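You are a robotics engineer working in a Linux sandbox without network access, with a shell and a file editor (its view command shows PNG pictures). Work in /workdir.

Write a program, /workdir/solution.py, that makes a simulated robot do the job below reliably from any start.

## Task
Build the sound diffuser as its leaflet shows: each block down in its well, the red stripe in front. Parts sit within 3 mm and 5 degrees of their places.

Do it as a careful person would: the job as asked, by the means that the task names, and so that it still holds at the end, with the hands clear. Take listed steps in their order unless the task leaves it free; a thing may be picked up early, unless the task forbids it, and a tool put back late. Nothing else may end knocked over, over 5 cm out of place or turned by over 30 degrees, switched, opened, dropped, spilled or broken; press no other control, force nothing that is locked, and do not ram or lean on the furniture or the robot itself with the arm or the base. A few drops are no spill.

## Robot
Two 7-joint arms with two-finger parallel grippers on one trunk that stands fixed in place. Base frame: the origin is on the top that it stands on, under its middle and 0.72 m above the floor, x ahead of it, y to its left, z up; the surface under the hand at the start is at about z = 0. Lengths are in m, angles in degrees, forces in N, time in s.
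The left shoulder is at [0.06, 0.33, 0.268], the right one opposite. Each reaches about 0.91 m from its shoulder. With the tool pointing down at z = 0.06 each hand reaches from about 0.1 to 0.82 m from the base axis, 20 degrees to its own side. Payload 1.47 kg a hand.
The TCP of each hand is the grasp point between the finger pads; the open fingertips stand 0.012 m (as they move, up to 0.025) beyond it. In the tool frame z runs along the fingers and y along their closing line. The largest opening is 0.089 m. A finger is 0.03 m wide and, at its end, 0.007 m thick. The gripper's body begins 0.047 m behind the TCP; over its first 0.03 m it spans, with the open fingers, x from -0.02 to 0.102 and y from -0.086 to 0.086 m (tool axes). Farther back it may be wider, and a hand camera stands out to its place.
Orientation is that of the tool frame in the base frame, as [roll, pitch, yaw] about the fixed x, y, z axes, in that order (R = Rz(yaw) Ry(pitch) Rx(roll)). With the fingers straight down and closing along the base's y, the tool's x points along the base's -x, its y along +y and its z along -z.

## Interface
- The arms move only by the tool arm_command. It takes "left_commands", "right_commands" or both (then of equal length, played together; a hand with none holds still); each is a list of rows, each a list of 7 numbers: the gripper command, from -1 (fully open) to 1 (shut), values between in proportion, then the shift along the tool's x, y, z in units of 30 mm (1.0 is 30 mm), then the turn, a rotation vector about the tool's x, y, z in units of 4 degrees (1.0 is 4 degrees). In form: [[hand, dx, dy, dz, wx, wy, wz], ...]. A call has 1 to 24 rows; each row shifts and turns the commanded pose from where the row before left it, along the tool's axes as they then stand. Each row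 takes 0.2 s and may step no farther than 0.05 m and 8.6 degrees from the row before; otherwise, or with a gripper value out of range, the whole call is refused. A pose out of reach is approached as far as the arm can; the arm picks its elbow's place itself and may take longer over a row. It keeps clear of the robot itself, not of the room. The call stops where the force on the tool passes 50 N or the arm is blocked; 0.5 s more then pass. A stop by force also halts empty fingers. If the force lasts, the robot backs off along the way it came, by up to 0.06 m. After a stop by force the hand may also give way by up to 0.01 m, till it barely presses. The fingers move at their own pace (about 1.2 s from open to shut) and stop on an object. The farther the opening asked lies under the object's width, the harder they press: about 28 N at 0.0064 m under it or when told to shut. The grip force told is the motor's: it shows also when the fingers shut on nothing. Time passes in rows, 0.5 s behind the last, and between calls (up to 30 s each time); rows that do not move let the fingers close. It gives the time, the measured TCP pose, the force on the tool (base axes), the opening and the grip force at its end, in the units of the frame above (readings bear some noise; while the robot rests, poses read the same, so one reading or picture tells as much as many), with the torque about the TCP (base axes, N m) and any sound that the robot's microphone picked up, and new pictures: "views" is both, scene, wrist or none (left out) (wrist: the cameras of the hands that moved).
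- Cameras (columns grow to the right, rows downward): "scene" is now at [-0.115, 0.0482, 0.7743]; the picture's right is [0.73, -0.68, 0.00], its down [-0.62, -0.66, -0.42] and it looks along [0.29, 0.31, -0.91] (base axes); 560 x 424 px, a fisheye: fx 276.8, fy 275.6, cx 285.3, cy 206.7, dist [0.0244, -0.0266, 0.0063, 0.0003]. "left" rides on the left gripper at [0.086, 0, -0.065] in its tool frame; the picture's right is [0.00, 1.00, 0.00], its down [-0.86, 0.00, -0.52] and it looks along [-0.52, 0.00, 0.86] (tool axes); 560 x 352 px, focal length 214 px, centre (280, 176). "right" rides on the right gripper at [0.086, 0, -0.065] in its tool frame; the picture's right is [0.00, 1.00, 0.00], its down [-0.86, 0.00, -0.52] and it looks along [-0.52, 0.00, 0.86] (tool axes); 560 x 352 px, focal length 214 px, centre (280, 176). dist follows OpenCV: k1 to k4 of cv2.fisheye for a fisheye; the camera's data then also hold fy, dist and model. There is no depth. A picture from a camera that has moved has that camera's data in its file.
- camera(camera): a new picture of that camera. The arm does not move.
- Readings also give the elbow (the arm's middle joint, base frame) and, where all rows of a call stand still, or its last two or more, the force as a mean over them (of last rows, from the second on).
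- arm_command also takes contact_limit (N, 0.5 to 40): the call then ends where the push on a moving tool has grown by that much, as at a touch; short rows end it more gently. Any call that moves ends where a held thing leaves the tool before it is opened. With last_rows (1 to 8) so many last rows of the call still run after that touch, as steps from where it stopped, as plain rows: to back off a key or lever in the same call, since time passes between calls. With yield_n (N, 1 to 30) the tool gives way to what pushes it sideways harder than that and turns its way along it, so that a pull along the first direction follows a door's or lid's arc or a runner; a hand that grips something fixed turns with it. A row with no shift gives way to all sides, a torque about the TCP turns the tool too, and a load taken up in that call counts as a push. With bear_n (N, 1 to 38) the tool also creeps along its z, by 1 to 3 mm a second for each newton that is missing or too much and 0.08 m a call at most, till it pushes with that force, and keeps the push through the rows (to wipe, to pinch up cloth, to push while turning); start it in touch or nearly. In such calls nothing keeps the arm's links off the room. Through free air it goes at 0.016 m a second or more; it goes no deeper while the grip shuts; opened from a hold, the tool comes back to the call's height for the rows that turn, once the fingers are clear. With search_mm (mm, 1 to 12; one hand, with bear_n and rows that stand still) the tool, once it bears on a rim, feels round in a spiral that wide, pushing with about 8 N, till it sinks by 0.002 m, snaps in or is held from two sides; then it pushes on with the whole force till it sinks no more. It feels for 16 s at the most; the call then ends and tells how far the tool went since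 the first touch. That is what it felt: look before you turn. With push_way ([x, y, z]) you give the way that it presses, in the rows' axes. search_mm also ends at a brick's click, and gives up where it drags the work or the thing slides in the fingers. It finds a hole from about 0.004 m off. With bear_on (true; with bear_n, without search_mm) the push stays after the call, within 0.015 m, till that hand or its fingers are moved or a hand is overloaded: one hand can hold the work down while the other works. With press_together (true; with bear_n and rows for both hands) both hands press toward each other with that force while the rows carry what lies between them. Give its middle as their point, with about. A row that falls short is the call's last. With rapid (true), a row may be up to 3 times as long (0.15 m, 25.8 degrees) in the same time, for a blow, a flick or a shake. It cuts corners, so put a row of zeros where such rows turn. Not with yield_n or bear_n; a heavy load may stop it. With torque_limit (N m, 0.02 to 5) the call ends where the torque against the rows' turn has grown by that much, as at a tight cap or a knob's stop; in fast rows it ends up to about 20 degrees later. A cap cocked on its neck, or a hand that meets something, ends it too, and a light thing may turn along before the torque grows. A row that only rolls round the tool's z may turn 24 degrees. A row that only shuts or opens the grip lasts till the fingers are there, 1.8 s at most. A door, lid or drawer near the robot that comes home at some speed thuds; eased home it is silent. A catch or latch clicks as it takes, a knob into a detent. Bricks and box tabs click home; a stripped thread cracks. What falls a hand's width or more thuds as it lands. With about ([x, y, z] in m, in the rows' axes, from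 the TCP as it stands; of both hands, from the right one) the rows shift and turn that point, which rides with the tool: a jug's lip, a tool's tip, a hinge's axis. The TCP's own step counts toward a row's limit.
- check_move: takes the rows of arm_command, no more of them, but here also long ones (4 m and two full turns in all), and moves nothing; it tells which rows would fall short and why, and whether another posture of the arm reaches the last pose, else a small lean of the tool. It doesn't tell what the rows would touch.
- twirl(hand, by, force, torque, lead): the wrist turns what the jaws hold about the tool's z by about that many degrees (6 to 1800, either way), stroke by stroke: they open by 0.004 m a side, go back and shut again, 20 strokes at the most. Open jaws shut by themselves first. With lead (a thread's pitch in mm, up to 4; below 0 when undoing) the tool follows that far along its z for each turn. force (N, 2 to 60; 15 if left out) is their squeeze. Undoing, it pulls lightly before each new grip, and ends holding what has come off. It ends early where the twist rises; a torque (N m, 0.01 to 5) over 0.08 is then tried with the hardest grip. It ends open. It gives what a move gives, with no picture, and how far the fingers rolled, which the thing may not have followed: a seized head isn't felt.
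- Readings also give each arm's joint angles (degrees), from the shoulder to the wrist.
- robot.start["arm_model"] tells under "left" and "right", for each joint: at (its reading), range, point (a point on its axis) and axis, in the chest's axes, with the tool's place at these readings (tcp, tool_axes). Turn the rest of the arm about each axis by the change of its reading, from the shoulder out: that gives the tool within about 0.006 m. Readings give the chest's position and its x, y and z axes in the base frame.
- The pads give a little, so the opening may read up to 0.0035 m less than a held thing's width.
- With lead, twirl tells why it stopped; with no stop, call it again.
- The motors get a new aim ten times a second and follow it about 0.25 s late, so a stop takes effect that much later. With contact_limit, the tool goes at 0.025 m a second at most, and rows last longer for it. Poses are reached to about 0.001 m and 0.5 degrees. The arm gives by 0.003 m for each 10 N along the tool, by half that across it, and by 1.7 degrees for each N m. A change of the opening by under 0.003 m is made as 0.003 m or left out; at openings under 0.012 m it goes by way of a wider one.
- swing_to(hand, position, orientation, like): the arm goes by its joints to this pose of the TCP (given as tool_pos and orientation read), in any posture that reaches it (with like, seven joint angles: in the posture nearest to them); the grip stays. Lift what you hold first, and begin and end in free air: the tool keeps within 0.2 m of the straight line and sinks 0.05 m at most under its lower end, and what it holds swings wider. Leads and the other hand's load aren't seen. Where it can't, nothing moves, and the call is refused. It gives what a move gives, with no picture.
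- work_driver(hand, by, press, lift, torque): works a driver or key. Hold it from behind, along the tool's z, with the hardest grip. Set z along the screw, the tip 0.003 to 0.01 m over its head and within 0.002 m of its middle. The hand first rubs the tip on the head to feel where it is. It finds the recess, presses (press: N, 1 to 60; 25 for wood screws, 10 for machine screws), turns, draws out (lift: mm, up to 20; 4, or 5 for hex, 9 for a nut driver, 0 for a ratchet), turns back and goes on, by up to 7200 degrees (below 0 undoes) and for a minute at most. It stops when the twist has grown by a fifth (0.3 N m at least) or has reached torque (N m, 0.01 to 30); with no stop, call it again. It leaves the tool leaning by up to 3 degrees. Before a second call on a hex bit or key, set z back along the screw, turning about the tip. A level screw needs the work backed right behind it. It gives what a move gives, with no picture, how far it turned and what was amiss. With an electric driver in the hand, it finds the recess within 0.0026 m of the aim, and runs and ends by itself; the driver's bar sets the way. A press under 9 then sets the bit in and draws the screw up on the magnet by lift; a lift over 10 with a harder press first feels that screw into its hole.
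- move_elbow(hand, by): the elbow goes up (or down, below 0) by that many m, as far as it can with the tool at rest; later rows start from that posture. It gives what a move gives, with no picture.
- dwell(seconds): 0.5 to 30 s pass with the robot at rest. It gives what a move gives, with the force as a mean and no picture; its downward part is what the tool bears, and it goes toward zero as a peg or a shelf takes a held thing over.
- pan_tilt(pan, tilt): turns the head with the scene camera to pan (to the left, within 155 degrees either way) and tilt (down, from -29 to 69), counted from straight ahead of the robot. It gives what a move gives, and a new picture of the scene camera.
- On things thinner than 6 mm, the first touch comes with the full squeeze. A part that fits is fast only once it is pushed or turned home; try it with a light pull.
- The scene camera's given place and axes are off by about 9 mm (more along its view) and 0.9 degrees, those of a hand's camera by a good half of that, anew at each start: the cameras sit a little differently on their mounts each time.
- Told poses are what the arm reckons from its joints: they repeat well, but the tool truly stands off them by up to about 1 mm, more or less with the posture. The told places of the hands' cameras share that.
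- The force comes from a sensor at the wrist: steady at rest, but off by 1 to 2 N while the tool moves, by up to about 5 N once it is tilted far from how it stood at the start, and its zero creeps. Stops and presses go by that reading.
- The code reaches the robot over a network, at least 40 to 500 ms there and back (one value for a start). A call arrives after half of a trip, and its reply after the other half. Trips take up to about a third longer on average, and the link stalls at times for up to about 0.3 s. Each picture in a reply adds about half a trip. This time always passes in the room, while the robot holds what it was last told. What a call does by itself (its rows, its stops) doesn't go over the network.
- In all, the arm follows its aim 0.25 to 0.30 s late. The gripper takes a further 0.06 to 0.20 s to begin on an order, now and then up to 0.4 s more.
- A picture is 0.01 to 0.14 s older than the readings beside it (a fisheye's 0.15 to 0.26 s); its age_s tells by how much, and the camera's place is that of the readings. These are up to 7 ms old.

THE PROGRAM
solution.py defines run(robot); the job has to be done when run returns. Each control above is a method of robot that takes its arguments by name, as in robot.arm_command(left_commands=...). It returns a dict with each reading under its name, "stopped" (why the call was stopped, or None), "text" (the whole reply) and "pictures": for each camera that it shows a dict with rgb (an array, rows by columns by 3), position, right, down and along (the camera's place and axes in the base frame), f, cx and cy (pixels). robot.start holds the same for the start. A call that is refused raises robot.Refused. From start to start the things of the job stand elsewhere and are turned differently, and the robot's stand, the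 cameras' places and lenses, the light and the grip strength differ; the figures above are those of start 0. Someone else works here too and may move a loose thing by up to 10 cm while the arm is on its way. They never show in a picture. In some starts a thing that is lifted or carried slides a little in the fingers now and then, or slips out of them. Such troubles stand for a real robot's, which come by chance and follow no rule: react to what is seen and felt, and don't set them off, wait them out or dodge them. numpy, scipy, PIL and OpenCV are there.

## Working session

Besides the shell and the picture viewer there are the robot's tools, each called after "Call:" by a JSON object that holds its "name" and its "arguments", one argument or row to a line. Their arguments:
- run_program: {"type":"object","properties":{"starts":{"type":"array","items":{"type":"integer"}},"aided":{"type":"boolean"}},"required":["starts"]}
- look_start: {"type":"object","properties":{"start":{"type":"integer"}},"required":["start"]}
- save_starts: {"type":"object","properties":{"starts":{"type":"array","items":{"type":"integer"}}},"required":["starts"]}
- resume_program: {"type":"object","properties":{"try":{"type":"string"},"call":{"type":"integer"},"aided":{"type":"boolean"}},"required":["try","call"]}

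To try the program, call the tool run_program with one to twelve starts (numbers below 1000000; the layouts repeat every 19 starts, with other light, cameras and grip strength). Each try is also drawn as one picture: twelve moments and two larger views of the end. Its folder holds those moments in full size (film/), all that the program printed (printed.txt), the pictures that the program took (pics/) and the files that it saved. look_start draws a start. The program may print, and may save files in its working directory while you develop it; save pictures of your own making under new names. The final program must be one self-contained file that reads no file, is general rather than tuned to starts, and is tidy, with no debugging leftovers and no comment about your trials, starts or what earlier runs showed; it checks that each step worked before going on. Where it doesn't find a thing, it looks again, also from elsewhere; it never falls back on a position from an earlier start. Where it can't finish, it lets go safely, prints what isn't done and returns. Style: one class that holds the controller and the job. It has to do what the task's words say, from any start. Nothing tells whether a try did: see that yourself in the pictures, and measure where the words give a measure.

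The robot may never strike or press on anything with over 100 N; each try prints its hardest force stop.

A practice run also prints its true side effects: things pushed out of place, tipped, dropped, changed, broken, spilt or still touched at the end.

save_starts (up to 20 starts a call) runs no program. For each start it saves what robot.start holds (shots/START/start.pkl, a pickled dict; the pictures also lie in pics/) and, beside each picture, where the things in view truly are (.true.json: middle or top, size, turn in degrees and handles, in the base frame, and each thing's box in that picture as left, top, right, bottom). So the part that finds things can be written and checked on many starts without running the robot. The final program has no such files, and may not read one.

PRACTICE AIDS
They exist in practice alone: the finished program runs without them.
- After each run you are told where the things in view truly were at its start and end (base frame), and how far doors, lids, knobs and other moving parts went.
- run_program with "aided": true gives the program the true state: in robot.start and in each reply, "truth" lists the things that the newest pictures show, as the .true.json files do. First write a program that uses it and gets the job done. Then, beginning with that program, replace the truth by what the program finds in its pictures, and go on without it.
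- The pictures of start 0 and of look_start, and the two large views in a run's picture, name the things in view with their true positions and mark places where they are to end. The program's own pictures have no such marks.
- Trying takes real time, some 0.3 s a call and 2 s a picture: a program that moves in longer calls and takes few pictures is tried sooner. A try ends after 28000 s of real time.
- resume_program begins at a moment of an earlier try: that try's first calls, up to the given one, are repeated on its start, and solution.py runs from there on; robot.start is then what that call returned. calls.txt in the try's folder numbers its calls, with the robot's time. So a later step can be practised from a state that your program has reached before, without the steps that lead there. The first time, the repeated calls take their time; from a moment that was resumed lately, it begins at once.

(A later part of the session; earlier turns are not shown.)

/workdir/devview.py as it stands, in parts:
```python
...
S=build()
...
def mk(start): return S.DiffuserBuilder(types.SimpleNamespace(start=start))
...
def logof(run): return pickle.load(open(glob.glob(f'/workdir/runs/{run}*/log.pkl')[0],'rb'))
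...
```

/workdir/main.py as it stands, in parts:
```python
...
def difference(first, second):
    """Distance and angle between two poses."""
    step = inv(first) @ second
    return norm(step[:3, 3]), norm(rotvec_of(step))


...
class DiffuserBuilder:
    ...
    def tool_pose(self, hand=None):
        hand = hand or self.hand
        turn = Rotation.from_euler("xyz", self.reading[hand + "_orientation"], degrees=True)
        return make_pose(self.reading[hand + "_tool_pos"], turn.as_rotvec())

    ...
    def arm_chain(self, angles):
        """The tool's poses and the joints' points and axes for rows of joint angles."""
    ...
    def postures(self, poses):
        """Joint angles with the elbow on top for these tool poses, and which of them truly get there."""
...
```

```bash
cd /workdir && python3 calls.py 016_start5 132 172 260; cat calls.py; cat devview.py | head -80
```

```text
45 133.6 arm_c 10  bear=7.0  [0.4948, 0.3651, 0.0687] [-180, 0, -8] F [0.6, -0.2, 6.7] o 0.04 j [-124, -18, 120, 134, 26, 39, -31] 
46 134.5 arm_c 1  P [0.4947, 0.3651, 0.0687] [-180, 0, -8] F [0.5, -0.1, 6.8] o 0.04 j [-124, -18, 120, 134, 26, 39, -31] 
47 136.1 arm_c 1   [0.4944, 0.3653, 0.0686] [-180, 0, -8] F [0.0, -0.1, 0.0] o 0.0499 j [-124, -18, 120, 134, 26, 39, -31] 
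48 140.3 arm_c 17  P [0.6786, 0.6814, 0.144] [-180, -14, 10] F [-0.5, 0.8, 3.1] o 0.0639 j [-176, -64, 112, 67, 67, 73, -48] stopped in row 16 (left hand): the arm was blocked (upper arm on something outside); the commanded pose is now the measured one
49 141.2 arm_c 1   [0.6785, 0.6791, 0.1408] [-180, -13, 10] F [0.0, -0.2, -0.1] o 0.0639 j [-176, -64, 112, 68, 67, 72, -48] 
50 146.3 arm_c 22  P [0.5175, 0.3853, 0.31] [-180, 0, -128] F [0.0, -0.2, 0.0] o 0.0639 j [-95, -23, 75, 107, 23, 80, -153] 
51 150.1 arm_c 15  P [0.5486, 0.1361, 0.3089] [-180, 0, -92] F [-0.1, -0.1, 0.0] o 0.0639 j [-95, -40, 89, 90, 40, 90, -97] 
52 152.8 arm_c 10  P [0.5178, 0.3841, 0.3111] [180, 0, -38] F [0.1, -0.1, -0.2] o 0.0639 j [-106, -42, 73, 104, 40, 91, -76] 
53 156.6 arm_c 15  P [0.5181, 0.3841, 0.3102] [-180, 0, 52] F [-0.2, -0.2, -0.1] o 0.0639 j [-115, -60, 66, 103, 54, 103, 4] 
54 159.4 arm_c 10  P [0.4879, 0.6329, 0.3102] [-180, 0, 105] F [0.1, -0.1, -0.2] o 0.0639 j [-155, -57, 76, 88, 57, 103, 34] 
55 163.1 arm_c 15  P [0.5185, 0.385, 0.31] [180, 0, 142] F [-0.1, -0.2, 0.0] o 0.0639 j [-121, -72, 60, 101, 64, 114, 88] 
56 167.2 arm_c 10   [0.6781, 0.6495, 0.1586] [180, 6, -175] F [-0.3, 0.3, 0.2] o 0.0639 j [-174, -78, 87, 59, 86, 95, 131] 
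57 168.4 move_ 0   [0.6781, 0.6507, 0.1557] [180, 6, -175] F [-0.1, -0.2, 0.0] o 0.0639 j [-175, -71, 100, 60, 73, 87, 132] 
58 169.4 arm_c 4  P [0.6794, 0.6539, 0.1547] [180, 7, -174] F [-0.1, -0.1, -0.1] o 0.0639 j [-175, -76, 90, 58, 83, 92, 132] 
59 170.3 arm_c 3  P [0.6794, 0.6551, 0.1543] [-180, 6, -174] F [0.0, -0.1, -0.1] o 0.0639 j [-176, -76, 90, 58, 83, 93, 132] 
60 171.2 arm_c 1   [0.6793, 0.6553, 0.1543] [-180, 6, -174] F [0.0, -0.2, 0.1] o 0.0639 j [-176, -76, 90, 58, 83, 93, 132] 
import sys
from devview import *
L=logof(sys.argv[1]); t0,t1=float(sys.argv[2]),float(sys.argv[3])
for i,(n,k,r) in enumerate(L):
    if not isinstance(r,dict) or not (t0<=r.get('time_s',-1)<=t1): continue
    h=k.get('hand') or ('left' if 'left_commands' in k else 'right')
    rows=k.get(h+'_commands',[]); o=''.join(' %s=%s'%(a[:4],v) for a,v in k.items() if a in('contact_limit','bear_n'))
    print(i,r['time_s'],n[:5],len(rows),o,'P' if r.get('pictures') else '',r[h+'_tool_pos'],[round(x) for x in r[h+'_orientation']],'F',r[h+'_contact_force'],'o',r[h+'_opening'],'j',[round(x) for x in r[h+'_joint angles']],(r['stopped'] or '')[:int(sys.argv[4]) if len(sys.argv)>4 else 70])
import sys, pickle, json, glob, importlib, types, numpy as np, cv2
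np.set_printoptions(precision=4,suppress=True,linewidth=160)
def build():
    src=''.join(open(f).read() for f in sorted(glob.glob('/workdir/src/p[0-9]*.py')))
    open('/workdir/main.py','w').write(src)
    sys.path.insert(0,'/workdir'); import main; return main
S=build()
PAL=np.array([[40,0,40],[150,150,150],[60,60,60],[0,0,255],[255,255,255],[0,200,255],[30,70,130],[160,160,0]],np.uint8)
def mk(start): return S.DiffuserBuilder(types.SimpleNamespace(start=start))
def view_of(b,r,hand):
    b.reading=r; return b.new_view(hand)
def bgr(v): return np.ascontiguousarray(v.rgb[:,:,::-1].astype(np.uint8))
def draw_box(b,v,im,box,col=(0,255,0),k=1):
    import itertools
    C=np.array(list(itertools.product([-1,1],repeat=3))); uv=(b.project(v,S.apply(box.pose,C*box.half))+0.5)*k-0.5
    for i in range(8):
        for j in range(i):
            if np.abs(C[i]-C[j]).sum()==2 and np.abs(uv[[i,j]]).max()<5000: cv2.line(im,tuple((uv[i]*16).astype(int)),tuple((uv[j]*16).astype(int)),col,1,cv2.LINE_AA,4)
def grid(ims,cols):
    h=max(i.shape[0] for i in ims); w=max(i.shape[1] for i in ims); M=np.zeros(((len(ims)+cols-1)//cols*h,cols*w,3),np.uint8)
    for k,i in enumerate(ims): M[k//cols*h:k//cols*h+i.shape[0],k%cols*w:k%cols*w+i.shape[1]]=i
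    return M
def shot(s): return pickle.load(open(f'/workdir/shots/{s}/start.pkl','rb'))
def logof(run): return pickle.load(open(glob.glob(f'/workdir/runs/{run}*/log.pkl')[0],'rb'))
def from_log(run):
    L=logof(run); b=mk(L[0][2]); R=[r for n,k,r in L[1:] if isinstance(r,dict) and r.get('pictures')]
    b.hand=list(R[0]['pictures'])[0]
    return b,R,L
def true_things(R):
    T={}
    for r in R:
        for t in r.get('truth',[]): T[(t['name'],tuple(np.round(t['centre'],2)))]=t
    return list(T.values())
def true_board(T):
    tb=[t for t in T if t['name']=='diffuser board'][-1]; y=np.radians(tb['yaw'])
    return S.make_pose([*(np.array(tb['centre'][:2])+0.012*np.array([np.sin(y),-np.cos(y)])),0],[0,0,y])
def draw_matches(b,v,im,ms,k,tol=1.5):
    for m in ms:
        for p,e,f in zip(b.project(v,m.points),m.error,m.found):
            cv2.circle(im,tuple(((p+0.5)*k).astype(int)),1,(0,255,0) if f and abs(e)<tol else ((0,255,255) if f else (0,0,255)),-1)
def block_errors(b,T):
    out=[]
    for k in b.blocks:
        C=[t for t in T if t['name'].startswith(S.NAMES[k.colour]+' diffuser')]
        t=min(C,key=lambda t:np.linalg.norm(k.pose[:3,3]-t['centre'])); d=(k.pose[:3,3]-t['centre'])*1000
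        a=(np.degrees(S.yaw_of(k.pose))-t['yaw']+45)%90-45
        out.append((S.NAMES[k.colour][0],d,a,np.degrees(np.arccos(min(1,abs(k.pose[2,2])))),getattr(k,'share',0)))
    return out
def plot_top(b,k=900,extra=()):
    c=b.board[:2,3]; im=np.full((int(.7*k),int(.9*k),3),120,np.uint8)
    f=lambda P:np.stack([(c[1]-P[...,1]+.45)*k,(c[0]-P[...,0]+.35)*k],-1).astype(np.int32)
    import itertools
    C=np.array(list(itertools.product([-1,1],repeat=3)))
    if b.spots is not None:
        for p in f(b.spots): cv2.circle(im,tuple(p),1,(0,255,0),-1)
    for x in b.fixtures()[1:]+b.blocks: cv2.fillConvexPoly(im,cv2.convexHull(f(S.apply(x.pose,C*x.half))),PAL[getattr(x,'colour',2)].tolist())
    for x in extra: cv2.polylines(im,[cv2.convexHull(f(S.apply(x.pose,C*x.half)))],True,(255,0,255))
    return im
import copy
from replay import snaps
def at(L,rec,key='state',i=None):
    b=mk(L[0][2]); vars(b).update(copy.deepcopy(rec[key])); b.reading=L[rec['i'] if i is None else i][2]; return b
def true_held(b,r):
    C=[t for t in r.get('truth',[]) if t['name'].startswith(S.NAMES[b.held.colour]+' diffuser')]
    p=(b.tool_pose()@b.held.pose)[:3,3]
    return min(C,key=lambda t:np.linalg.norm(p-t['centre'])) if C else None
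```

```bash
cd /workdir && python3 calls.py 016_start5 0 140 60 | awk '{print}' | cut -c1-200; python3 -c "
from devview import *
L=logof('016_start5'); print(L[0][2]['arm_model']['left'])"
```

```text
0 0.0 start 0  P [0.505, 0.0112, 0.2699] [-180, 0, 180] F [0.0, 0.0, 0.0] o 0.0887 j [23, 17, 17, 89, -5, 75, -139] 
1 6.3 arm_c 21   [0.3322, -0.5169, 0.3595] [180, 0, 103] F [0.2, 0.1, -0.2] o 0.0887 j [-14, -30, -15, 122, -7, 87, -130] 
2 7.3 arm_c 2   [0.4328, 0.4896, 0.3098] [180, 0, 180] F [-0.2, -0.1, -0.1] o 0.0887 j [-50, -16, 23, 118, 6, 76, 151] 
3 8.7 swing 0   [0.4323, 0.4896, 0.3093] [180, 0, 161] F [-0.1, 0.0, 0.1] o 0.0887 j [-24, -14, 1, 119, 0, 76, 138] 
4 10.8 arm_c 7  P [0.5248, 0.3797, 0.3113] [180, 0, 141] F [0.0, 0.0, 0.0] o 0.0887 j [-16, -3, 9, 106, 1, 76, 134] 
5 14.6 arm_c 15  P [0.4981, 0.6284, 0.3102] [-180, 0, 104] F [0.1, -0.1, 0.1] o 0.0887 j [-30, 10, -4, 91, 1, 79, 70] 
6 17.4 arm_c 10  P [0.525, 0.3799, 0.3093] [180, 0, 51] F [-0.1, 0.0, 0.2] o 0.0887 j [-16, -2, 9, 106, 0, 76, 45] 
7 21.2 arm_c 15  P [0.5247, 0.3801, 0.3107] [180, 0, -39] F [-0.1, 0.0, 0.1] o 0.0887 j [-13, -2, 7, 106, 0, 76, -45] 
8 24.0 arm_c 10  P [0.5512, 0.1314, 0.3102] [180, 0, -92] F [-0.1, 0.1, 0.1] o 0.0887 j [3, 11, 21, 91, -4, 79, -67] 
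9 27.8 arm_c 15  P [0.5252, 0.3802, 0.3095] [-180, 0, -129] F [-0.2, -0.1, 0.0] o 0.0887 j [-15, -2, 8, 106, 1, 76, -135] 
10 33.9 arm_c 24   [0.3145, 0.2134, 0.3101] [-180, 0, -4] F [-0.1, 0.2, 0.0] o 0.0887 j [-23, -49, 31, 136, 23, 89, -6] 
11 35.1 arm_c 3  P [0.3149, 0.2134, 0.3104] [-180, 0, -4] F [-0.1, 0.0, -0.1] o 0.0887 j [-23, -49, 31, 136, 23, 89, -6] 
12 39.3 arm_c 16  P [0.518, 0.3847, 0.1596] [-180, 0, 97] F [-0.1, 0.0, 0.0] o 0.0887 j [-112, -13, 102, 125, 16, 54, 77] 
13 44.9 arm_c 24   [0.5178, 0.3845, 0.1595] [180, 0, -83] F [-0.1, 0.0, 0.1] o 0.0887 j [-129, -6, 121, 125, 7, 52, -95] 
14 45.9 arm_c 2  P [0.5178, 0.3844, 0.1594] [180, 0, -83] F [-0.1, 0.1, 0.1] o 0.0887 j [-129, -6, 121, 125, 7, 52, -95] 
15 62.5 arm_c 20  P [0.5774, 0.2284, 0.1408] [-180, 0, 11] F [-0.2, 0.2, 0.1] o 0.0499 j [-117, -28, 122, 110, 28, 57, 3] 
17 67.6 arm_c 7  cont=5.0  [0.5761, 0.2261, 0.0393] [180, 0, 13] F [0.0, 0.0, 0.1] o 0.0499 j [-124, -38, 131, 113, 40, 47, -2] 
18 68.9 arm_c 1   [0.576, 0.2261, 0.0393] [180, 0, 13] F [-0.1, -0.1, 0.5] o 0.04 j [-124, -38, 131, 113, 40, 47, -2] 
19 70.2 arm_c 3   [0.5762, 0.2254, 0.1547] [180, 0, 13] F [0.1, 0.3, -0.7] o 0.04 j [-117, -26, 121, 109, 26, 59, 6] 
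20 73.3 arm_c 12  P [0.4552, 0.4151, 0.1562] [-180, 0, -7] F [-0.1, 0.2, -0.4] o 0.04 j [-121, 20, 112, 136, -23, 53, -2] 
21 77.1 arm_c 5  cont=5.0  [0.4547, 0.4149, 0.0848] [180, 0, -7] F [-0.1, 0.0, -0.3] o 0.04 j [-92, 11, 80, 141, -17, 39, -6] 
22 78.8 arm_c 1  cont=5.0  [0.455, 0.4154, 0.0796] [-180, 0, -7] F [0.0, -0.1, -0.2] o 0.04 j [-90, 11, 77, 141, -18, 37, -5] 
23 81.5 arm_c 10  bear=7.0  [0.4555, 0.4146, 0.0656] [-180, 0, -7] F [-1.1, 0.3, 6.0] o 0.04 j [-84, 14, 70, 141, -23, 36, -2] 
24 82.3 arm_c 1  P [0.4555, 0.4146, 0.0656] [-180, 0, -7] F [-1.2, 0.3, 6.2] o 0.04 j [-84, 14, 70, 141, -23, 36, -2] 
25 84.7 arm_c 1   [0.4558, 0.4138, 0.0654] [180, 0, -7] F [-0.2, 0.1, 0.1] o 0.0499 j [-84, 14, 70, 141, -23, 36, -2] 
26 88.7 arm_c 15  P [0.5876, 0.1432, 0.1389] [180, 0, -3] F [0.0, 0.0, 0.0] o 0.0639 j [-115, -34, 125, 102, 32, 61, -5] 
28 93.8 arm_c 7  cont=5.0  [0.5889, 0.1435, 0.0394] [-180, 0, -4] F [-0.2, 0.0, 0.0] o 0.0639 j [-120, -44, 132, 104, 41, 51, -10] 
29 95.8 arm_c 1   [0.5887, 0.1435, 0.0393] [-180, 0, -4] F [-0.1, 0.0, 0.2] o 0.04 j [-120, -44, 132, 104, 41, 51, -10] 
30 97.0 arm_c 3   [0.5885, 0.1427, 0.155] [-180, 0, -4] F [0.0, -0.4, -0.4] o 0.04 j [-115, -33, 125, 100, 30, 63, -4] 
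31 100.5 arm_c 14  P [0.532, 0.3164, 0.1555] [-180, 0, 83] F [-0.2, -0.2, -0.2] o 0.04 j [-102, -33, 96, 121, 38, 62, 57] 
32 104.4 arm_c 5  cont=5.0  [0.5303, 0.3159, 0.085] [-180, 0, 83] F [0.0, 0.0, -0.2] o 0.04 j [-110, -37, 107, 124, 46, 54, 53] 
33 105.3 arm_c 1  cont=5.0  [0.5304, 0.3156, 0.0795] [-180, 0, 83] F [-0.1, 0.1, -0.3] o 0.04 j [-111, -37, 108, 124, 46, 53, 52] 
34 107.9 arm_c 10  bear=7.0  [0.5312, 0.3161, 0.0652] [-180, 0, 83] F [-0.9, -0.4, 6.6] o 0.04 j [-113, -39, 111, 124, 48, 52, 51] 
35 108.8 arm_c 1  P [0.5312, 0.3161, 0.0652] [-180, 0, 83] F [-0.8, -0.3, 6.5] o 0.04 j [-113, -39, 111, 124, 48, 52, 51] 
36 110.6 arm_c 1   [0.5311, 0.3162, 0.0652] [-180, 0, 83] F [-0.2, 0.0, 0.0] o 0.0499 j [-113, -39, 111, 124, 48, 52, 51] 
37 115.5 arm_c 20  P [0.576, 0.5693, 0.1369] [180, 0, 29] F [-0.1, -0.1, 0.0] o 0.0639 j [-158, -39, 122, 99, 36, 64, -19] 
39 120.5 arm_c 6  cont=5.0  [0.5766, 0.5694, 0.0429] [-180, 0, 28] F [0.1, -0.3, -0.1] o 0.0639 j [-162, -47, 129, 101, 44, 54, -24] 
40 122.5 arm_c 1   [0.5767, 0.5691, 0.0427] [-180, 0, 28] F [0.0, -0.1, 0.2] o 0.04 j [-162, -47, 129, 101, 44, 54, -24] 
41 123.7 arm_c 3   [0.5765, 0.5685, 0.1589] [-180, 0, 28] F [0.0, -0.6, -0.6] o 0.04 j [-158, -36, 122, 97, 34, 66, -18] 
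42 126.2 arm_c 9  P [0.4945, 0.3652, 0.1587] [-180, 0, -8] F [0.1, -0.1, -0.5] o 0.04 j [-114, 4, 110, 131, -6, 50, -8] 
43 130.1 arm_c 5  cont=5.0  [0.4935, 0.3654, 0.0886] [-180, 0, -8] F [-0.1, -0.2, -0.2] o 0.04 j [-121, -15, 116, 134, 20, 41, -27] 
44 131.0 arm_c 1  cont=5.0  [0.4945, 0.3654, 0.0827] [180, 0, -8] F [0.5, 0.0, -0.3] o 0.04 j [-122, -16, 118, 134, 22, 41, -29] 
45 133.6 arm_c 10  bear=7.0  [0.4948, 0.3651, 0.0687] [-180, 0, -8] F [0.6, -0.2, 6.7] o 0.04 j [-124, -18, 120, 134, 26, 39, -31] 
46 134.5 arm_c 1  P [0.4947, 0.3651, 0.0687] [-180, 0, -8] F [0.5, -0.1, 6.8] o 0.04 j [-124, -18, 120, 134, 26, 39, -31] 
47 136.1 arm_c 1   [0.4944, 0.3653, 0.0686] [-180, 0, -8] F [0.0, -0.1, 0.0] o 0.0499 j [-124, -18, 120, 134, 26, 39, -31] 
{'at': [-49.82, -14.74, 24.28, 125.92, 6.45, 67.63, 151.19], 'range': [[-175.0, 175.0], [-116.0, 118.0], [-175.0, 175.0], [-3.0, 181.0], [-175.0, 175.0], [-95.0, 178.0], [-175.0, 175.0]], 'point': [[0.06, 0.33, 0.0], [0.06, 0.33, 0.0], [0.0119, 0.273, 0.2834], [0.0582, 0.2945, 0.2956], [0.366, 0.4531, 0.2369], [0.366, 0.4531, 0.2369], [0.4327, 0.4897, 0.1399]], 'axis': [[0.0, 0.0, -1.0], [-0.764, 0.6452, 0.0], [0.1642, 0.1944, -0.9671], [-0.4399, 0.8919, 0.1046], [-0.8114, -0.4447, 0.3794], [-0.4804, 0.8771, 0.0007], [-0.0008, -0.0012, 1.0]], 'slides': [False, False, False, False, False, False, False], 'tcp': [0.4328, 0.4899, -0.0098], 'tool_axes': [[-1.0, 0.0017, -0.0008], [0.0017, 1.0, 0.0012], [0.0008, 0.0012, -1.0]]}
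```

```bash
cd /workdir && cat > t23.py <<'E'
from devview import *
import sys
for run in sys.argv[1:]:
    L=logof(run); out=[]
    for i,(n,k,r) in enumerate(L[2:]):
        if not isinstance(r,dict) or 'time_s' not in r: continue
        h=k.get('hand') or ('left' if 'left_commands' in k else 'right')
        j=r.get(h+'_joint angles')
        if j is None: continue
        if n=='move_elbow': out.append('E%d/%d'%(j[1],j[2]))
        elif r.get('pictures') and len(k.get(h+'_commands',[]))>2: out.append('%d/%d'%(j[1],j[2]))
    print(run,' '.join(out))
E
python3 t23.py 016_start0 016_start6 016_start9 016_start12 016_start16; for s in 0 6 9 12 16; do echo == $s; grep -E "TROUBLE|SCENE|elbow|reach|spot|push \(., .\) [1-9]" runs/016_start$s/notes.txt; done
```

```text
016_start0 -10/10 2/-6 -10/6 -9/0 3/14 -9/-2 -1/0 24/16 -7/1 5/-14 -8/0 -8/-5 4/9 -8/-5 37/-10 -12/-15 37/-12 E37/-12 13/-5 2/-31 E35/-12 41/-10 E41/-10 39/-37 -8/-53 -14/-40 -21/-46 3/-53 -14/-78 -47/-135 -12/-103 2/-118 -43/-125 -19/-117 -20/-115 -38/-102 -48/-69 -54/-97 -39/-73 -47/-125 3/-104 -57/-118 -53/-86 -44/-72 -46/-62 -26/-89 -20/-102 -34/-88 -66/-72 -64/-61 -45/-80 -47/-66 -28/-66 -23/-95 -15/-56 20/-40 -17/-56 -32/-68 -16/-103 16/-122 30/-112 27/-88 47/-113
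016_start6 -37/27 -14/6 -34/17 -32/2 -15/15 -32/-10 6/14 -44/1 0/-12 -36/11 -34/-43 10/-19 -25/-30 -47/-5 -9/-40 -29/5 -46/-47 -40/-44 -20/-39 -10/-41 -2/-52 -19/-22 -57/-38 -10/-29 -21/-7 -48/-36 -14/-56 -37/-47 -18/-75 -38/-65 -45/-15 -22/-42 -20/-21 2/-33 -43/-29 14/-61 -36/-28 -9/2 -46/-11 -11/-34 -45/-49 4/-33 -21/-43 18/-57 -36/-49 -43/-42 -14/-28 -36/-32 -30/-17 -16/-35 -29/-5
016_start9 18/10 26/6 19/21 20/31 32/43 24/48 24/38 16/30 9/26 29/13 32/9 44/5 45/16 29/37 -16/41 11/42 1/42 27/36 17/46 47/56 32/21 21/27 16/22 27/20 17/34 20/46 35/53 28/67 29/19 16/26 -3/16 26/29 -3/30 34/32 4/31 5/18 38/26 13/18 -7/39 6/17 -4/-6 11/21 1/38 21/19 15/38 14/38 21/52 22/52 32/45 17/36 16/23 26/10 15/11
016_start12 -47/23 -21/1 -43/12 -42/-4 -22/7 -45/-17 -6/11 -44/-3 -34/10 -50/8 -28/-16 -47/8 -45/14 -22/-18 -30/12 -7/-8 -19/22 -32/23 -23/12 -19/-18 -37/-13 -10/-13 -43/-21 -19/1 -40/-10 -39/6 -20/-6 -41/17 -23/34 -24/25 8/17 -2/21 -58/21 -43/6 -36/9 -41/28 -22/39 -10/48 -50/3 2/-5 -45/10 -20/43 -21/43 -61/6 3/13 3/13 -37/-14 10/10 9/10 -33/-13 12/-20 12/-20 -26/-2 -39/5 -22/-23 -40/-7 -44/-23 -21/-19 -52/-34
016_start16 -41/30 -16/9 -36/19 -34/3 -16/17 -34/-8 -25/-4 -67/54 -56/-78 -48/-21 -13/-39 -40/-37 -9/-47 -34/-12 -8/-39 -22/-17 25/-31 -11/-12 -48/3 -17/30 -43/6 -20/7 -29/6 -5/34 -16/-3 -60/37 -21/37 -30/25 8/20 -42/10 8/-3 8/-3 -37/16 -53/23 -4/21 -30/-7 15/29 -19/11 15/-2 -25/3 -32/0 -17/28 -33/11 -37/26 -16/20 -44/36
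== 0
[65] TROUBLE the fingers did not close on the block
[131] elbow ([-11.2, 37.5, -12.6, 79.9, 8.4, 63.4, -78.0], 128.9) [-11.1, 37.5, -12.6, 80.0, 8.4, 63.3, -78.0] None
[156] push (3, 0) 1 False high -0.0 off [-1.  -0.7] F [0.3, -0.8, 7.1] 
[194] push (0, 1) 1 False high -0.1 off [0.9 0.6] F [-1.2, 0.3, 8.1] 
[206] elbow ([-18.0, 35.3, -12.0, 90.1, 36.2, 38.9, -46.4], 204.7) [-17.9, 35.2, -12.0, 90.2, 36.2, 38.9, -46.3] None
[210] elbow ([-24.6, 41.0, -10.3, 81.3, 39.9, 40.1, -63.8], 208.2) [-24.6, 41.0, -10.3, 81.3, 39.9, 40.1, -63.8] None
[265] push (1, 2) 1 False high 1.0 off [-0.7  0.2] F [-3.2, 0.6, 10.3] 
[445] push (3, 3) 1 False high -0.2 off [0.2 0.3] F [-0.7, 1.5, 7.3] 
[505] push (1, 1) 1 False high 0.0 off [-0.8  0.7] F [0.1, 0.5, 7.3] 
[621] SCENE [('white', (1, 2), array([0.47, 0.35]))]
== 6
[579] SCENE [('white', (1, 2), array([ 0.39, -0.42]))]
== 9
[166] push (1, 2) 1 False high -0.2 off [-0.4  0.2] F [-2.5, 0.5, 9.2] 
[274] TROUBLE the block has left the fingers
[333] push (2, 1) 1 False high 0.1 off [-0.7 -0.5] F [-0.6, -0.3, 7.0] 
[503] push (3, 1) 1 False high 0.4 off [-0.7  0.4] F [-1.2, 0.7, 7.5] 
[568] push (1, 3) 1 False high 9.1 off [ 0.2 -0.9] F [-1.7, -0.8, 6.9] 
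[571] push (1, 3) 2 True high -0.2 off [-0.1 -0.7] F [-0.4, -0.5, 1.0] it sank and bears again, or is held from
[574] push (1, 3) 3 False high -0.3 off [ 0.1 -0.9] F [-2.1, 0.6, 9.8] 
== 12
[100] push (3, 0) 1 False high 0.0 off [-0.2 -0. ] F [-0.5, -0.7, 5.7] 
[218] push (0, 3) 1 False high -0.3 off [0.1 0.1] F [-1.4, 1.8, 8.5] 
[263] TROUBLE the fingers did not close on the block
[493] push (1, 1) 1 False high 5.8 off [ 0.3 -0.2] F [-0.8, 0.9, 7.3] 
[496] push (1, 1) 2 False high 5.8 off [ 0.5 -0.2] F [-2.4, 0.8, 9.9] 
[499] push (1, 1) 3 False high 5.8 off [ 0.4 -0.2] F [-2.0, -0.9, 7.7] 
[502] push (1, 1) 4 False high 5.8 off [ 0.4 -0.4] F [-2.3, 1.2, 9.8] 
== 16
[139] push (3, 0) 1 False high -0.2 off [-0.5 -0.1] F [-0.6, 0.6, 7.5] 
[224] push (2, 3) 1 False high -0.1 off [-1.4 -0.2] F [-1.3, -1.0, 7.3] 
[342] push (3, 2) 1 False high -0.2 off [-0.4 -0.8] F [-2.1, -0.4, 9.2] 
[377] push (3, 3) 1 False high 0.2 off [-1.  -0.4] F [-1.3, -0.4, 8.2] 
[435] push (2, 0) 1 False high -0.4 off [ 0.2 -0.1] F [-1.6, -0.6, 7.7] 
[570] SCENE [('white', (1, 2), array([ 0.38, -0.41]))]
```

```bash
cd /workdir && cat > t24.py <<'E'
from devview import *
import sys
rows=[]
for run in sys.argv[1:]:
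    L=logof(run); b=mk(L[0][2])
    for i,(n,k,r) in enumerate(L[2:]):
        if not isinstance(r,dict) or 'time_s' not in r: continue
        h=k.get('hand') or ('left' if 'left_commands' in k else 'right')
        j=r.get(h+'_joint angles')
        if j is None or not r.get('pictures') or len(k.get(h+'_commands',[]))<=2: continue
        b.hand=h; b.reading=r
        a=np.radians(j); t=b.tool_pose()
        (u,),(ok,)=b.postures([t])
        W=b.arm_chain(np.linspace(a,u,9))[0]
        d=W[:,:3,3]-W[0,:3,3]
        rows.append((abs(j[2]),j[1],np.linalg.norm(d[:,:2],axis=1).max()*1000,d[:,2].min()*1000,d[:,2].max()*1000,max(np.degrees(S.difference(W[0],w)[1]) for w in W),np.degrees(np.abs(a-u)).max()))
R=np.array(rows)
for lo,hi in ((0,10),(10,20),(20,30),(30,45),(45,60),(60,90),(90,180)):
    m=(R[:,0]>=lo)&(R[:,0]<hi); print(lo,hi,m.sum(),'lateral %.0f sink %.0f rise %.0f turn %.0f joint %.0f'%(R[m,2].max(),R[m,3].min(),R[m,4].max(),R[m,5].max(),R[m,6].max()))
E
python3 t24.py 016_start0 016_start6 016_start9 016_start12 016_start16 016_start5; grep -c swing runs/0*/calls.txt | grep -v ":0"; cat t14.py | head -40
```

```text
0 10 64 lateral 1 sink -1 rise 1 turn 0 joint 11
10 20 72 lateral 2 sink -4 rise 4 turn 1 joint 27
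20 30 46 lateral 5 sink -7 rise 8 turn 1 joint 37
30 45 60 lateral 12 sink -15 rise 24 turn 3 joint 60
45 60 32 lateral 126 sink -38 rise 227 turn 23 joint 123
60 90 88 lateral 230 sink -63 rise 607 turn 51 joint 147
90 180 49 lateral 228 sink -142 rise 609 turn 51 joint 151
runs/008_start0/calls.txt:3
runs/009_start0/calls.txt:12
runs/011_start0/calls.txt:1
runs/011_start6/calls.txt:1
runs/012_start14/calls.txt:1
runs/012_start16/calls.txt:1
runs/012_start5/calls.txt:1
runs/012_start9/calls.txt:1
runs/013_start0/calls.txt:1
runs/014_start0/calls.txt:7
runs/014_start12/calls.txt:5
runs/014_start14/calls.txt:6
runs/014_start5/calls.txt:5
runs/014_start6/calls.txt:4
runs/014_start9/calls.txt:9
runs/015_start14/calls.txt:1
runs/016_start0/calls.txt:1
runs/016_start16/calls.txt:1
runs/016_start5/calls.txt:1
runs/016_start6/calls.txt:1
runs/016_start9/calls.txt:1
from devview import *
L=logof('013'); st=pickle.load(open(glob.glob('runs/013*/state.pkl')[0],'rb')); b=mk(L[0][2]); vars(b).update(st); b.misses=[]
def gaps(q):
    _,P,A=b.arm_chain(np.radians([q])); sh=P[:,1]; up=-A[:,2]
    o=[S.point_gaps(sh+a*up-0.06*A[:,1],b.leaflet_boxes())[0,0] for a in np.linspace(0,.16,9)]
    c=[S.point_gaps(sh+a*up,b.leaflet_boxes())[0,0] for a in np.linspace(.1,.3,11)]
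    return 'offset %.3f at %d centre %.3f at %d'%(min(o),np.argmin(o),min(c),np.argmin(c))
b.reading=L[38][2]
k=[k for k in b.loose_blocks() if k.colour==S.WHITE][0]; print(k.pose, b.to_polar(k.pose@S.DOWNWARD))
for g in b.grasps(k)[:60]:
    T=g.block.pose@g.hold; q,ok=b.postures([T]); q=np.degrees(q[0])
    others=[o for o in b.blocks if o is not k]
    r=b.reachable(T,g.held)
    if ok[0]: print('lean %.0f head %.0f'%(np.degrees(S.lean_of(T)),np.degrees(b.to_polar(T)[3])),'cost %.2f'%g.cost,q.round(0),gaps(q),r, r and b.place_on_table(g.held,others) is not None)
```

```bash
cd /workdir && cat > t25.py <<'E'
from devview import *
import sys
run=sys.argv[1]; L=logof(run); last=None
for i,(n,k,r) in enumerate(L):
    if not isinstance(r,dict): continue
    for t in r.get('truth',[]):
        if t['name']=='diffuser board':
            p=np.array([*t['centre'][:2],t['yaw']/100])
            if last is None or np.abs(p-last).max()>0.002: print(i,r.get('time_s'),n,t['centre'],t['yaw'])
            last=p
E
python3 t25.py 016_start5; python3 calls.py 016_start0 55 68; python3 calls.py 016_start12 252 266; grep -A3 -B1 TROUBLE runs/016_start0/notes.txt runs/016_start12/notes.txt | cut -c1-170; grep "take" runs/016_start0/notes.txt | head -3
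```

```text
0 0.0 start [0.505, 0.386, 0.019] 83.0
56 167.2 arm_command [0.519, 0.389, 0.019] 80.0
76 220.1 arm_command [0.533, 0.394, 0.019] 78.0
15 60.9 arm_c 7  cont=5.0  [0.6107, 0.1945, 0.0393] [-180, 0, 18] F [0.0, 0.0, -0.3] o 0.0639 j [1, 34, 14, 104, -11, 43, 39] 
16 63.1 arm_c 1   [0.6107, 0.1946, 0.0393] [-180, 0, 18] F [0.1, -0.2, 0.0] o 0.0 j [1, 34, 14, 105, -11, 43, 39] 
17 65.3 arm_c 1   [0.6107, 0.1946, 0.0393] [-180, 0, 18] F [0.1, -0.1, 0.2] o 0.0639 j [1, 34, 14, 105, -11, 43, 39] 
18 67.0 arm_c 3   [0.6104, 0.1942, 0.1405] [180, 0, 18] F [-0.3, 0.1, 0.1] o 0.0639 j [0, 24, 16, 101, -8, 56, 37] 
83 254.1 arm_c 19  P [0.4287, -0.261, 0.1363] [-180, 0, 106] F [-0.3, -0.2, -0.4] o 0.064 j [24, -11, -14, 144, -3, 46, -94] 
85 259.2 arm_c 6  cont=5.0  [0.4296, -0.2634, 0.048] [-180, 0, 106] F [-0.5, -0.2, -0.2] o 0.064 j [24, 3, -13, 148, 1, 29, -97] 
86 261.0 arm_c 1   [0.4292, -0.2636, 0.0478] [-180, 0, 106] F [-0.3, 0.0, -0.7] o 0.0 j [24, 3, -13, 148, 1, 29, -96] 
87 263.0 arm_c 1   [0.4292, -0.2636, 0.0477] [-180, 0, 106] F [-0.2, 0.0, -0.6] o 0.064 j [24, 3, -13, 148, 1, 29, -96] 
88 264.5 arm_c 3   [0.4297, -0.2644, 0.1407] [180, 0, 106] F [-0.3, -0.2, -0.5] o 0.064 j [23, -11, -13, 144, -3, 47, -93] 
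runs/016_start0/notes.txt-[55] take white at [0.6105 0.1946 0.015 ] moved 0.6 lean 0 heading 32 open 0.064 cost -0.82
runs/016_start0/notes.txt:[65] TROUBLE the fingers did not close on the block
runs/016_start0/notes.txt-[91] survey  views 6 count 16
runs/016_start0/notes.txt-[100] take white at [0.6938 0.2846 0.015 ] moved 0.7 lean 0 heading -6 open 0.064 cost -0.82
runs/016_start0/notes.txt-[113] held [-0.  -0.7 -0.3] [-0.   0.4 -0. ] share 1.00 fits 10
--
runs/016_start12/notes.txt-[254] take yellow at [ 0.4303 -0.2629  0.026 ] moved 0.2 lean 0 heading 96 open 0.064 cost -1.02
runs/016_start12/notes.txt:[263] TROUBLE the fingers did not close on the block
runs/016_start12/notes.txt-[287] seated white (3, 0) dz 0.8 share 0.90 n 139
runs/016_start12/notes.txt-[287] seated white (0, 1) dz 1.2 share 0.97 n 116
runs/016_start12/notes.txt-[287] seated white (1, 2) dz 1.3 share 0.91 n 150
[55] take white at [0.6105 0.1946 0.015 ] moved 0.6 lean 0 heading 32 open 0.064 cost -0.82
[100] take white at [0.6938 0.2846 0.015 ] moved 0.7 lean 0 heading -6 open 0.064 cost -0.82
[129] take white at [0.656  0.5502 0.015 ] moved 0.7 lean 0 heading -73 open 0.064 cost -0.82
```

```bash
cd /workdir && python3 calls.py 016_start5 205 226 100; python3 - <<'E'
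from devview import *
L=logof('016_start5')
for i in (47,48,49,50,55,56,57,58,61,70,74,75,76,77,78,79,80):
    r=L[i][2]
    if isinstance(r,dict): print(i,r.get('time_s'),[(t['name'][:14],t['centre'],t['yaw']) for t in r.get('truth',[]) if 'block' not in t['name']], r.get('left_elbow'), r.get('right_tool_pos'))
E
ls runs/016_start5/ runs/016_start5/film
```

```text
72 207.0 arm_c 20  P [0.5327, 0.3869, 0.3086] [-180, 0, -128] F [0.0, 0.0, 0.0] o 0.0639 j [-116, -58, 69, 100, 54, 102, -174] 
73 210.8 arm_c 15  P [0.5611, 0.1384, 0.3091] [180, 0, -91] F [0.0, 0.0, 0.0] o 0.0639 j [-105, -67, 69, 84, 67, 112, -109] 
74 213.5 arm_c 10  P [0.5303, 0.3876, 0.3092] [180, 0, -38] F [0.1, -0.2, -0.1] o 0.0639 j [-122, -68, 63, 99, 62, 111, -89] 
75 217.3 arm_c 15  P [0.5318, 0.3865, 0.3133] [180, 0, 52] F [0.1, -0.1, 0.0] o 0.0639 j [-128, -76, 56, 97, 70, 120, -3] 
76 220.1 arm_c 10  P [0.5004, 0.6367, 0.3078] [-180, 0, 105] F [0.0, -0.2, -0.1] o 0.0639 j [-163, -72, 64, 84, 73, 117, 30] 
77 223.4 arm_c 15  P [0.5352, 0.488, 0.3166] [179, 1, 127] F [0.2, -0.2, -0.2] o 0.0639 j [-142, -75, 58, 92, 72, 119, 63] stopped in row 9 (left hand): the arm was blocked (upper arm on something outside); the commanded po
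78 224.3 arm_c 1   [0.5353, 0.488, 0.3166] [179, 1, 127] F [0.1, -0.1, 0.0] o 0.0639 j [-142, -75, 58, 92, 72, 119, 63] 
47 136.1 [('diffuser board', [0.505, 0.386, 0.019], 83.0)] [0.1641, 0.258, 0.538] [0.3328, -0.5164, 0.3594]
48 140.3 [('diffuser board', [0.505, 0.386, 0.019], 83.0)] [0.335, 0.3587, 0.3792] [0.3326, -0.5166, 0.3593]
49 141.2 [('diffuser board', [0.505, 0.386, 0.019], 83.0)] [0.335, 0.3579, 0.378] [0.3328, -0.5163, 0.3594]
50 146.3 [('diffuser board', [0.505, 0.386, 0.019], 83.0)] [0.1187, 0.233, 0.543] [0.3327, -0.5164, 0.3594]
55 163.1 [('diffuser board', [0.505, 0.386, 0.019], 83.0)] [0.239, 0.123, 0.3848] [0.3329, -0.5161, 0.3598]
56 167.2 [('diffuser board', [0.519, 0.389, 0.019], 80.0)] [0.3491, 0.355, 0.3332] [0.3329, -0.5161, 0.3597]
57 168.4 [('diffuser board', [0.519, 0.389, 0.019], 80.0)] [0.343, 0.357, 0.3559] [0.3329, -0.5162, 0.3598]
58 169.4 [('diffuser board', [0.519, 0.389, 0.019], 80.0)] [0.3482, 0.3592, 0.3371] [0.3328, -0.5163, 0.3598]
61 174.5 [('diffuser board', [0.519, 0.389, 0.019], 80.0)] [0.222, 0.123, 0.4081] [0.3328, -0.5163, 0.3598]
70 201.4 [('diffuser board', [0.519, 0.389, 0.019], 80.0)] [0.347, 0.36, 0.339] [0.333, -0.5161, 0.3598]
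74 213.5 [('diffuser board', [0.519, 0.389, 0.019], 80.0)] [0.2382, 0.1321, 0.4] [0.3331, -0.5159, 0.3598]
75 217.3 [('diffuser board', [0.52, 0.389, 0.019], 80.0)] [0.2649, 0.137, 0.3649] [0.3329, -0.5162, 0.3598]
76 220.1 [('diffuser board', [0.533, 0.394, 0.019], 78.0)] [0.3329, 0.2968, 0.3809] [0.333, -0.516, 0.3598]
77 223.4 [('diffuser board', [0.533, 0.394, 0.019], 78.0)] [0.3049, 0.1961, 0.3719] [0.3328, -0.516, 0.3599]
78 224.3 [('diffuser board', [0.533, 0.394, 0.019], 78.0)] [0.3049, 0.1961, 0.3719] [0.3328, -0.516, 0.3599]
79 226.6 [('diffuser board', [0.533, 0.394, 0.019], 78.0)] [0.2739, 0.1401, 0.3501] [0.3327, -0.5162, 0.3599]
80 230.4 [('diffuser board', [0.533, 0.394, 0.019], 78.0)] [0.327, 0.2919, 0.3951] [0.3329, -0.516, 0.3599]
runs/016_start5/:
calls.txt
film
film.png
log.pkl
notes.txt
pics
printed.txt
solution.py
state.pkl

runs/016_start5/film:
00_0s.png
01_39s.png
02_85s.png
03_130s.png
04_188s.png
05_267s.png
06_342s.png
07_479s.png
08_666s.png
09_825s.png
10_969s.png
11_1076s.png
```

View /workdir/runs/016_start5/film.png

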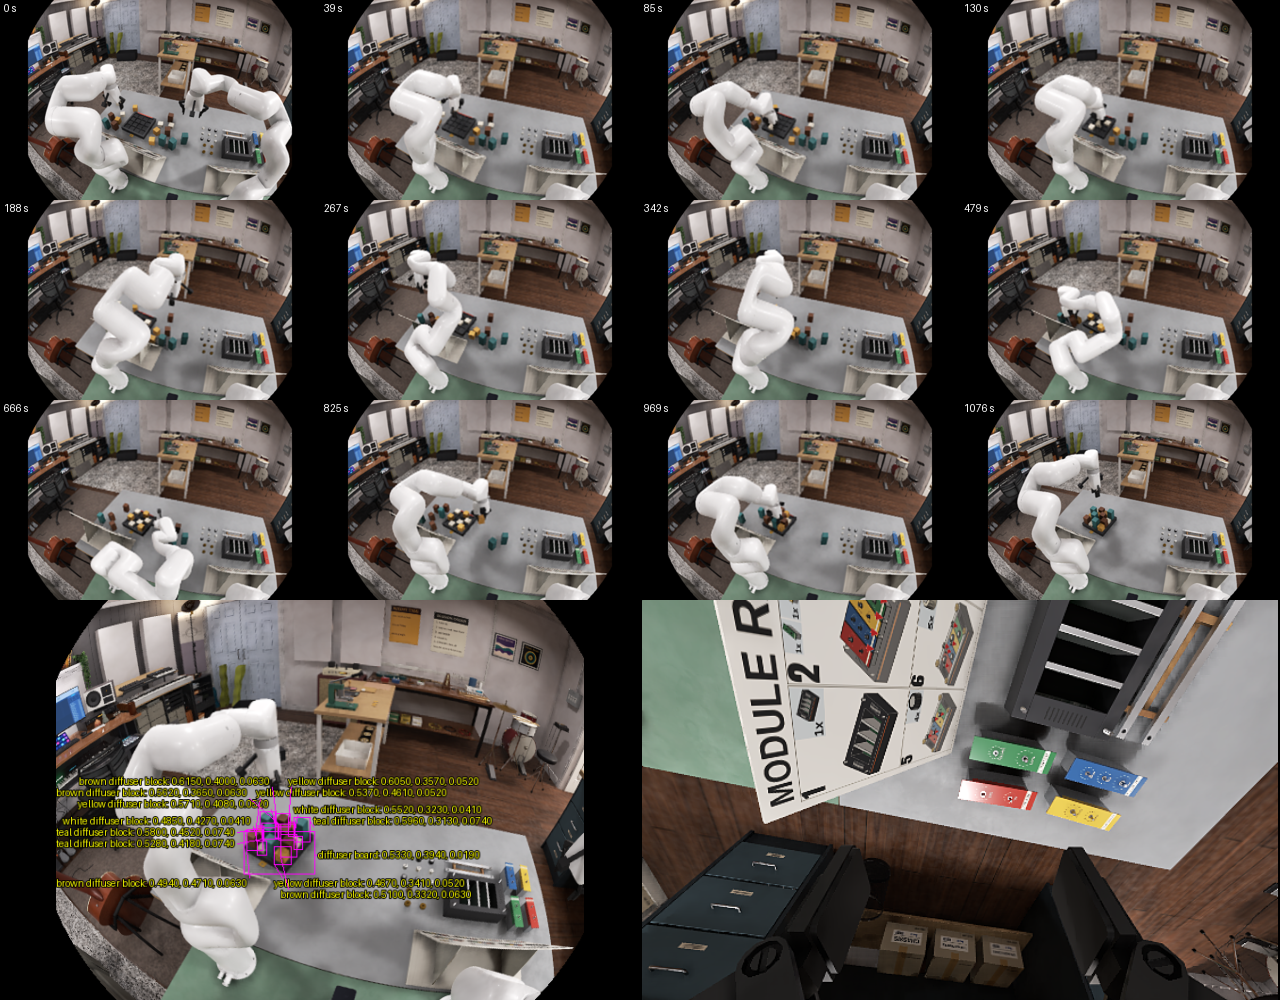

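```bash
cd /workdir && python3 - <<'E'
import cv2,numpy as np
F=['03_130s','04_188s','05_267s','07_479s','08_666s','11_1076s']
ims=[cv2.imread(f'runs/016_start5/film/{f}.png') for f in F]; print(ims[0].shape)
h,w=ims[0].shape[:2]
c=[cv2.resize(i[int(.35*h):,int(.05*w):int(.65*w)],None,fx=1.3,fy=1.3) for i in ims]
cv2.imwrite('tmp.png',np.vstack([np.hstack(c[:3]),np.hstack(c[3:])]))
E
```

```text
(400, 640, 3)
```

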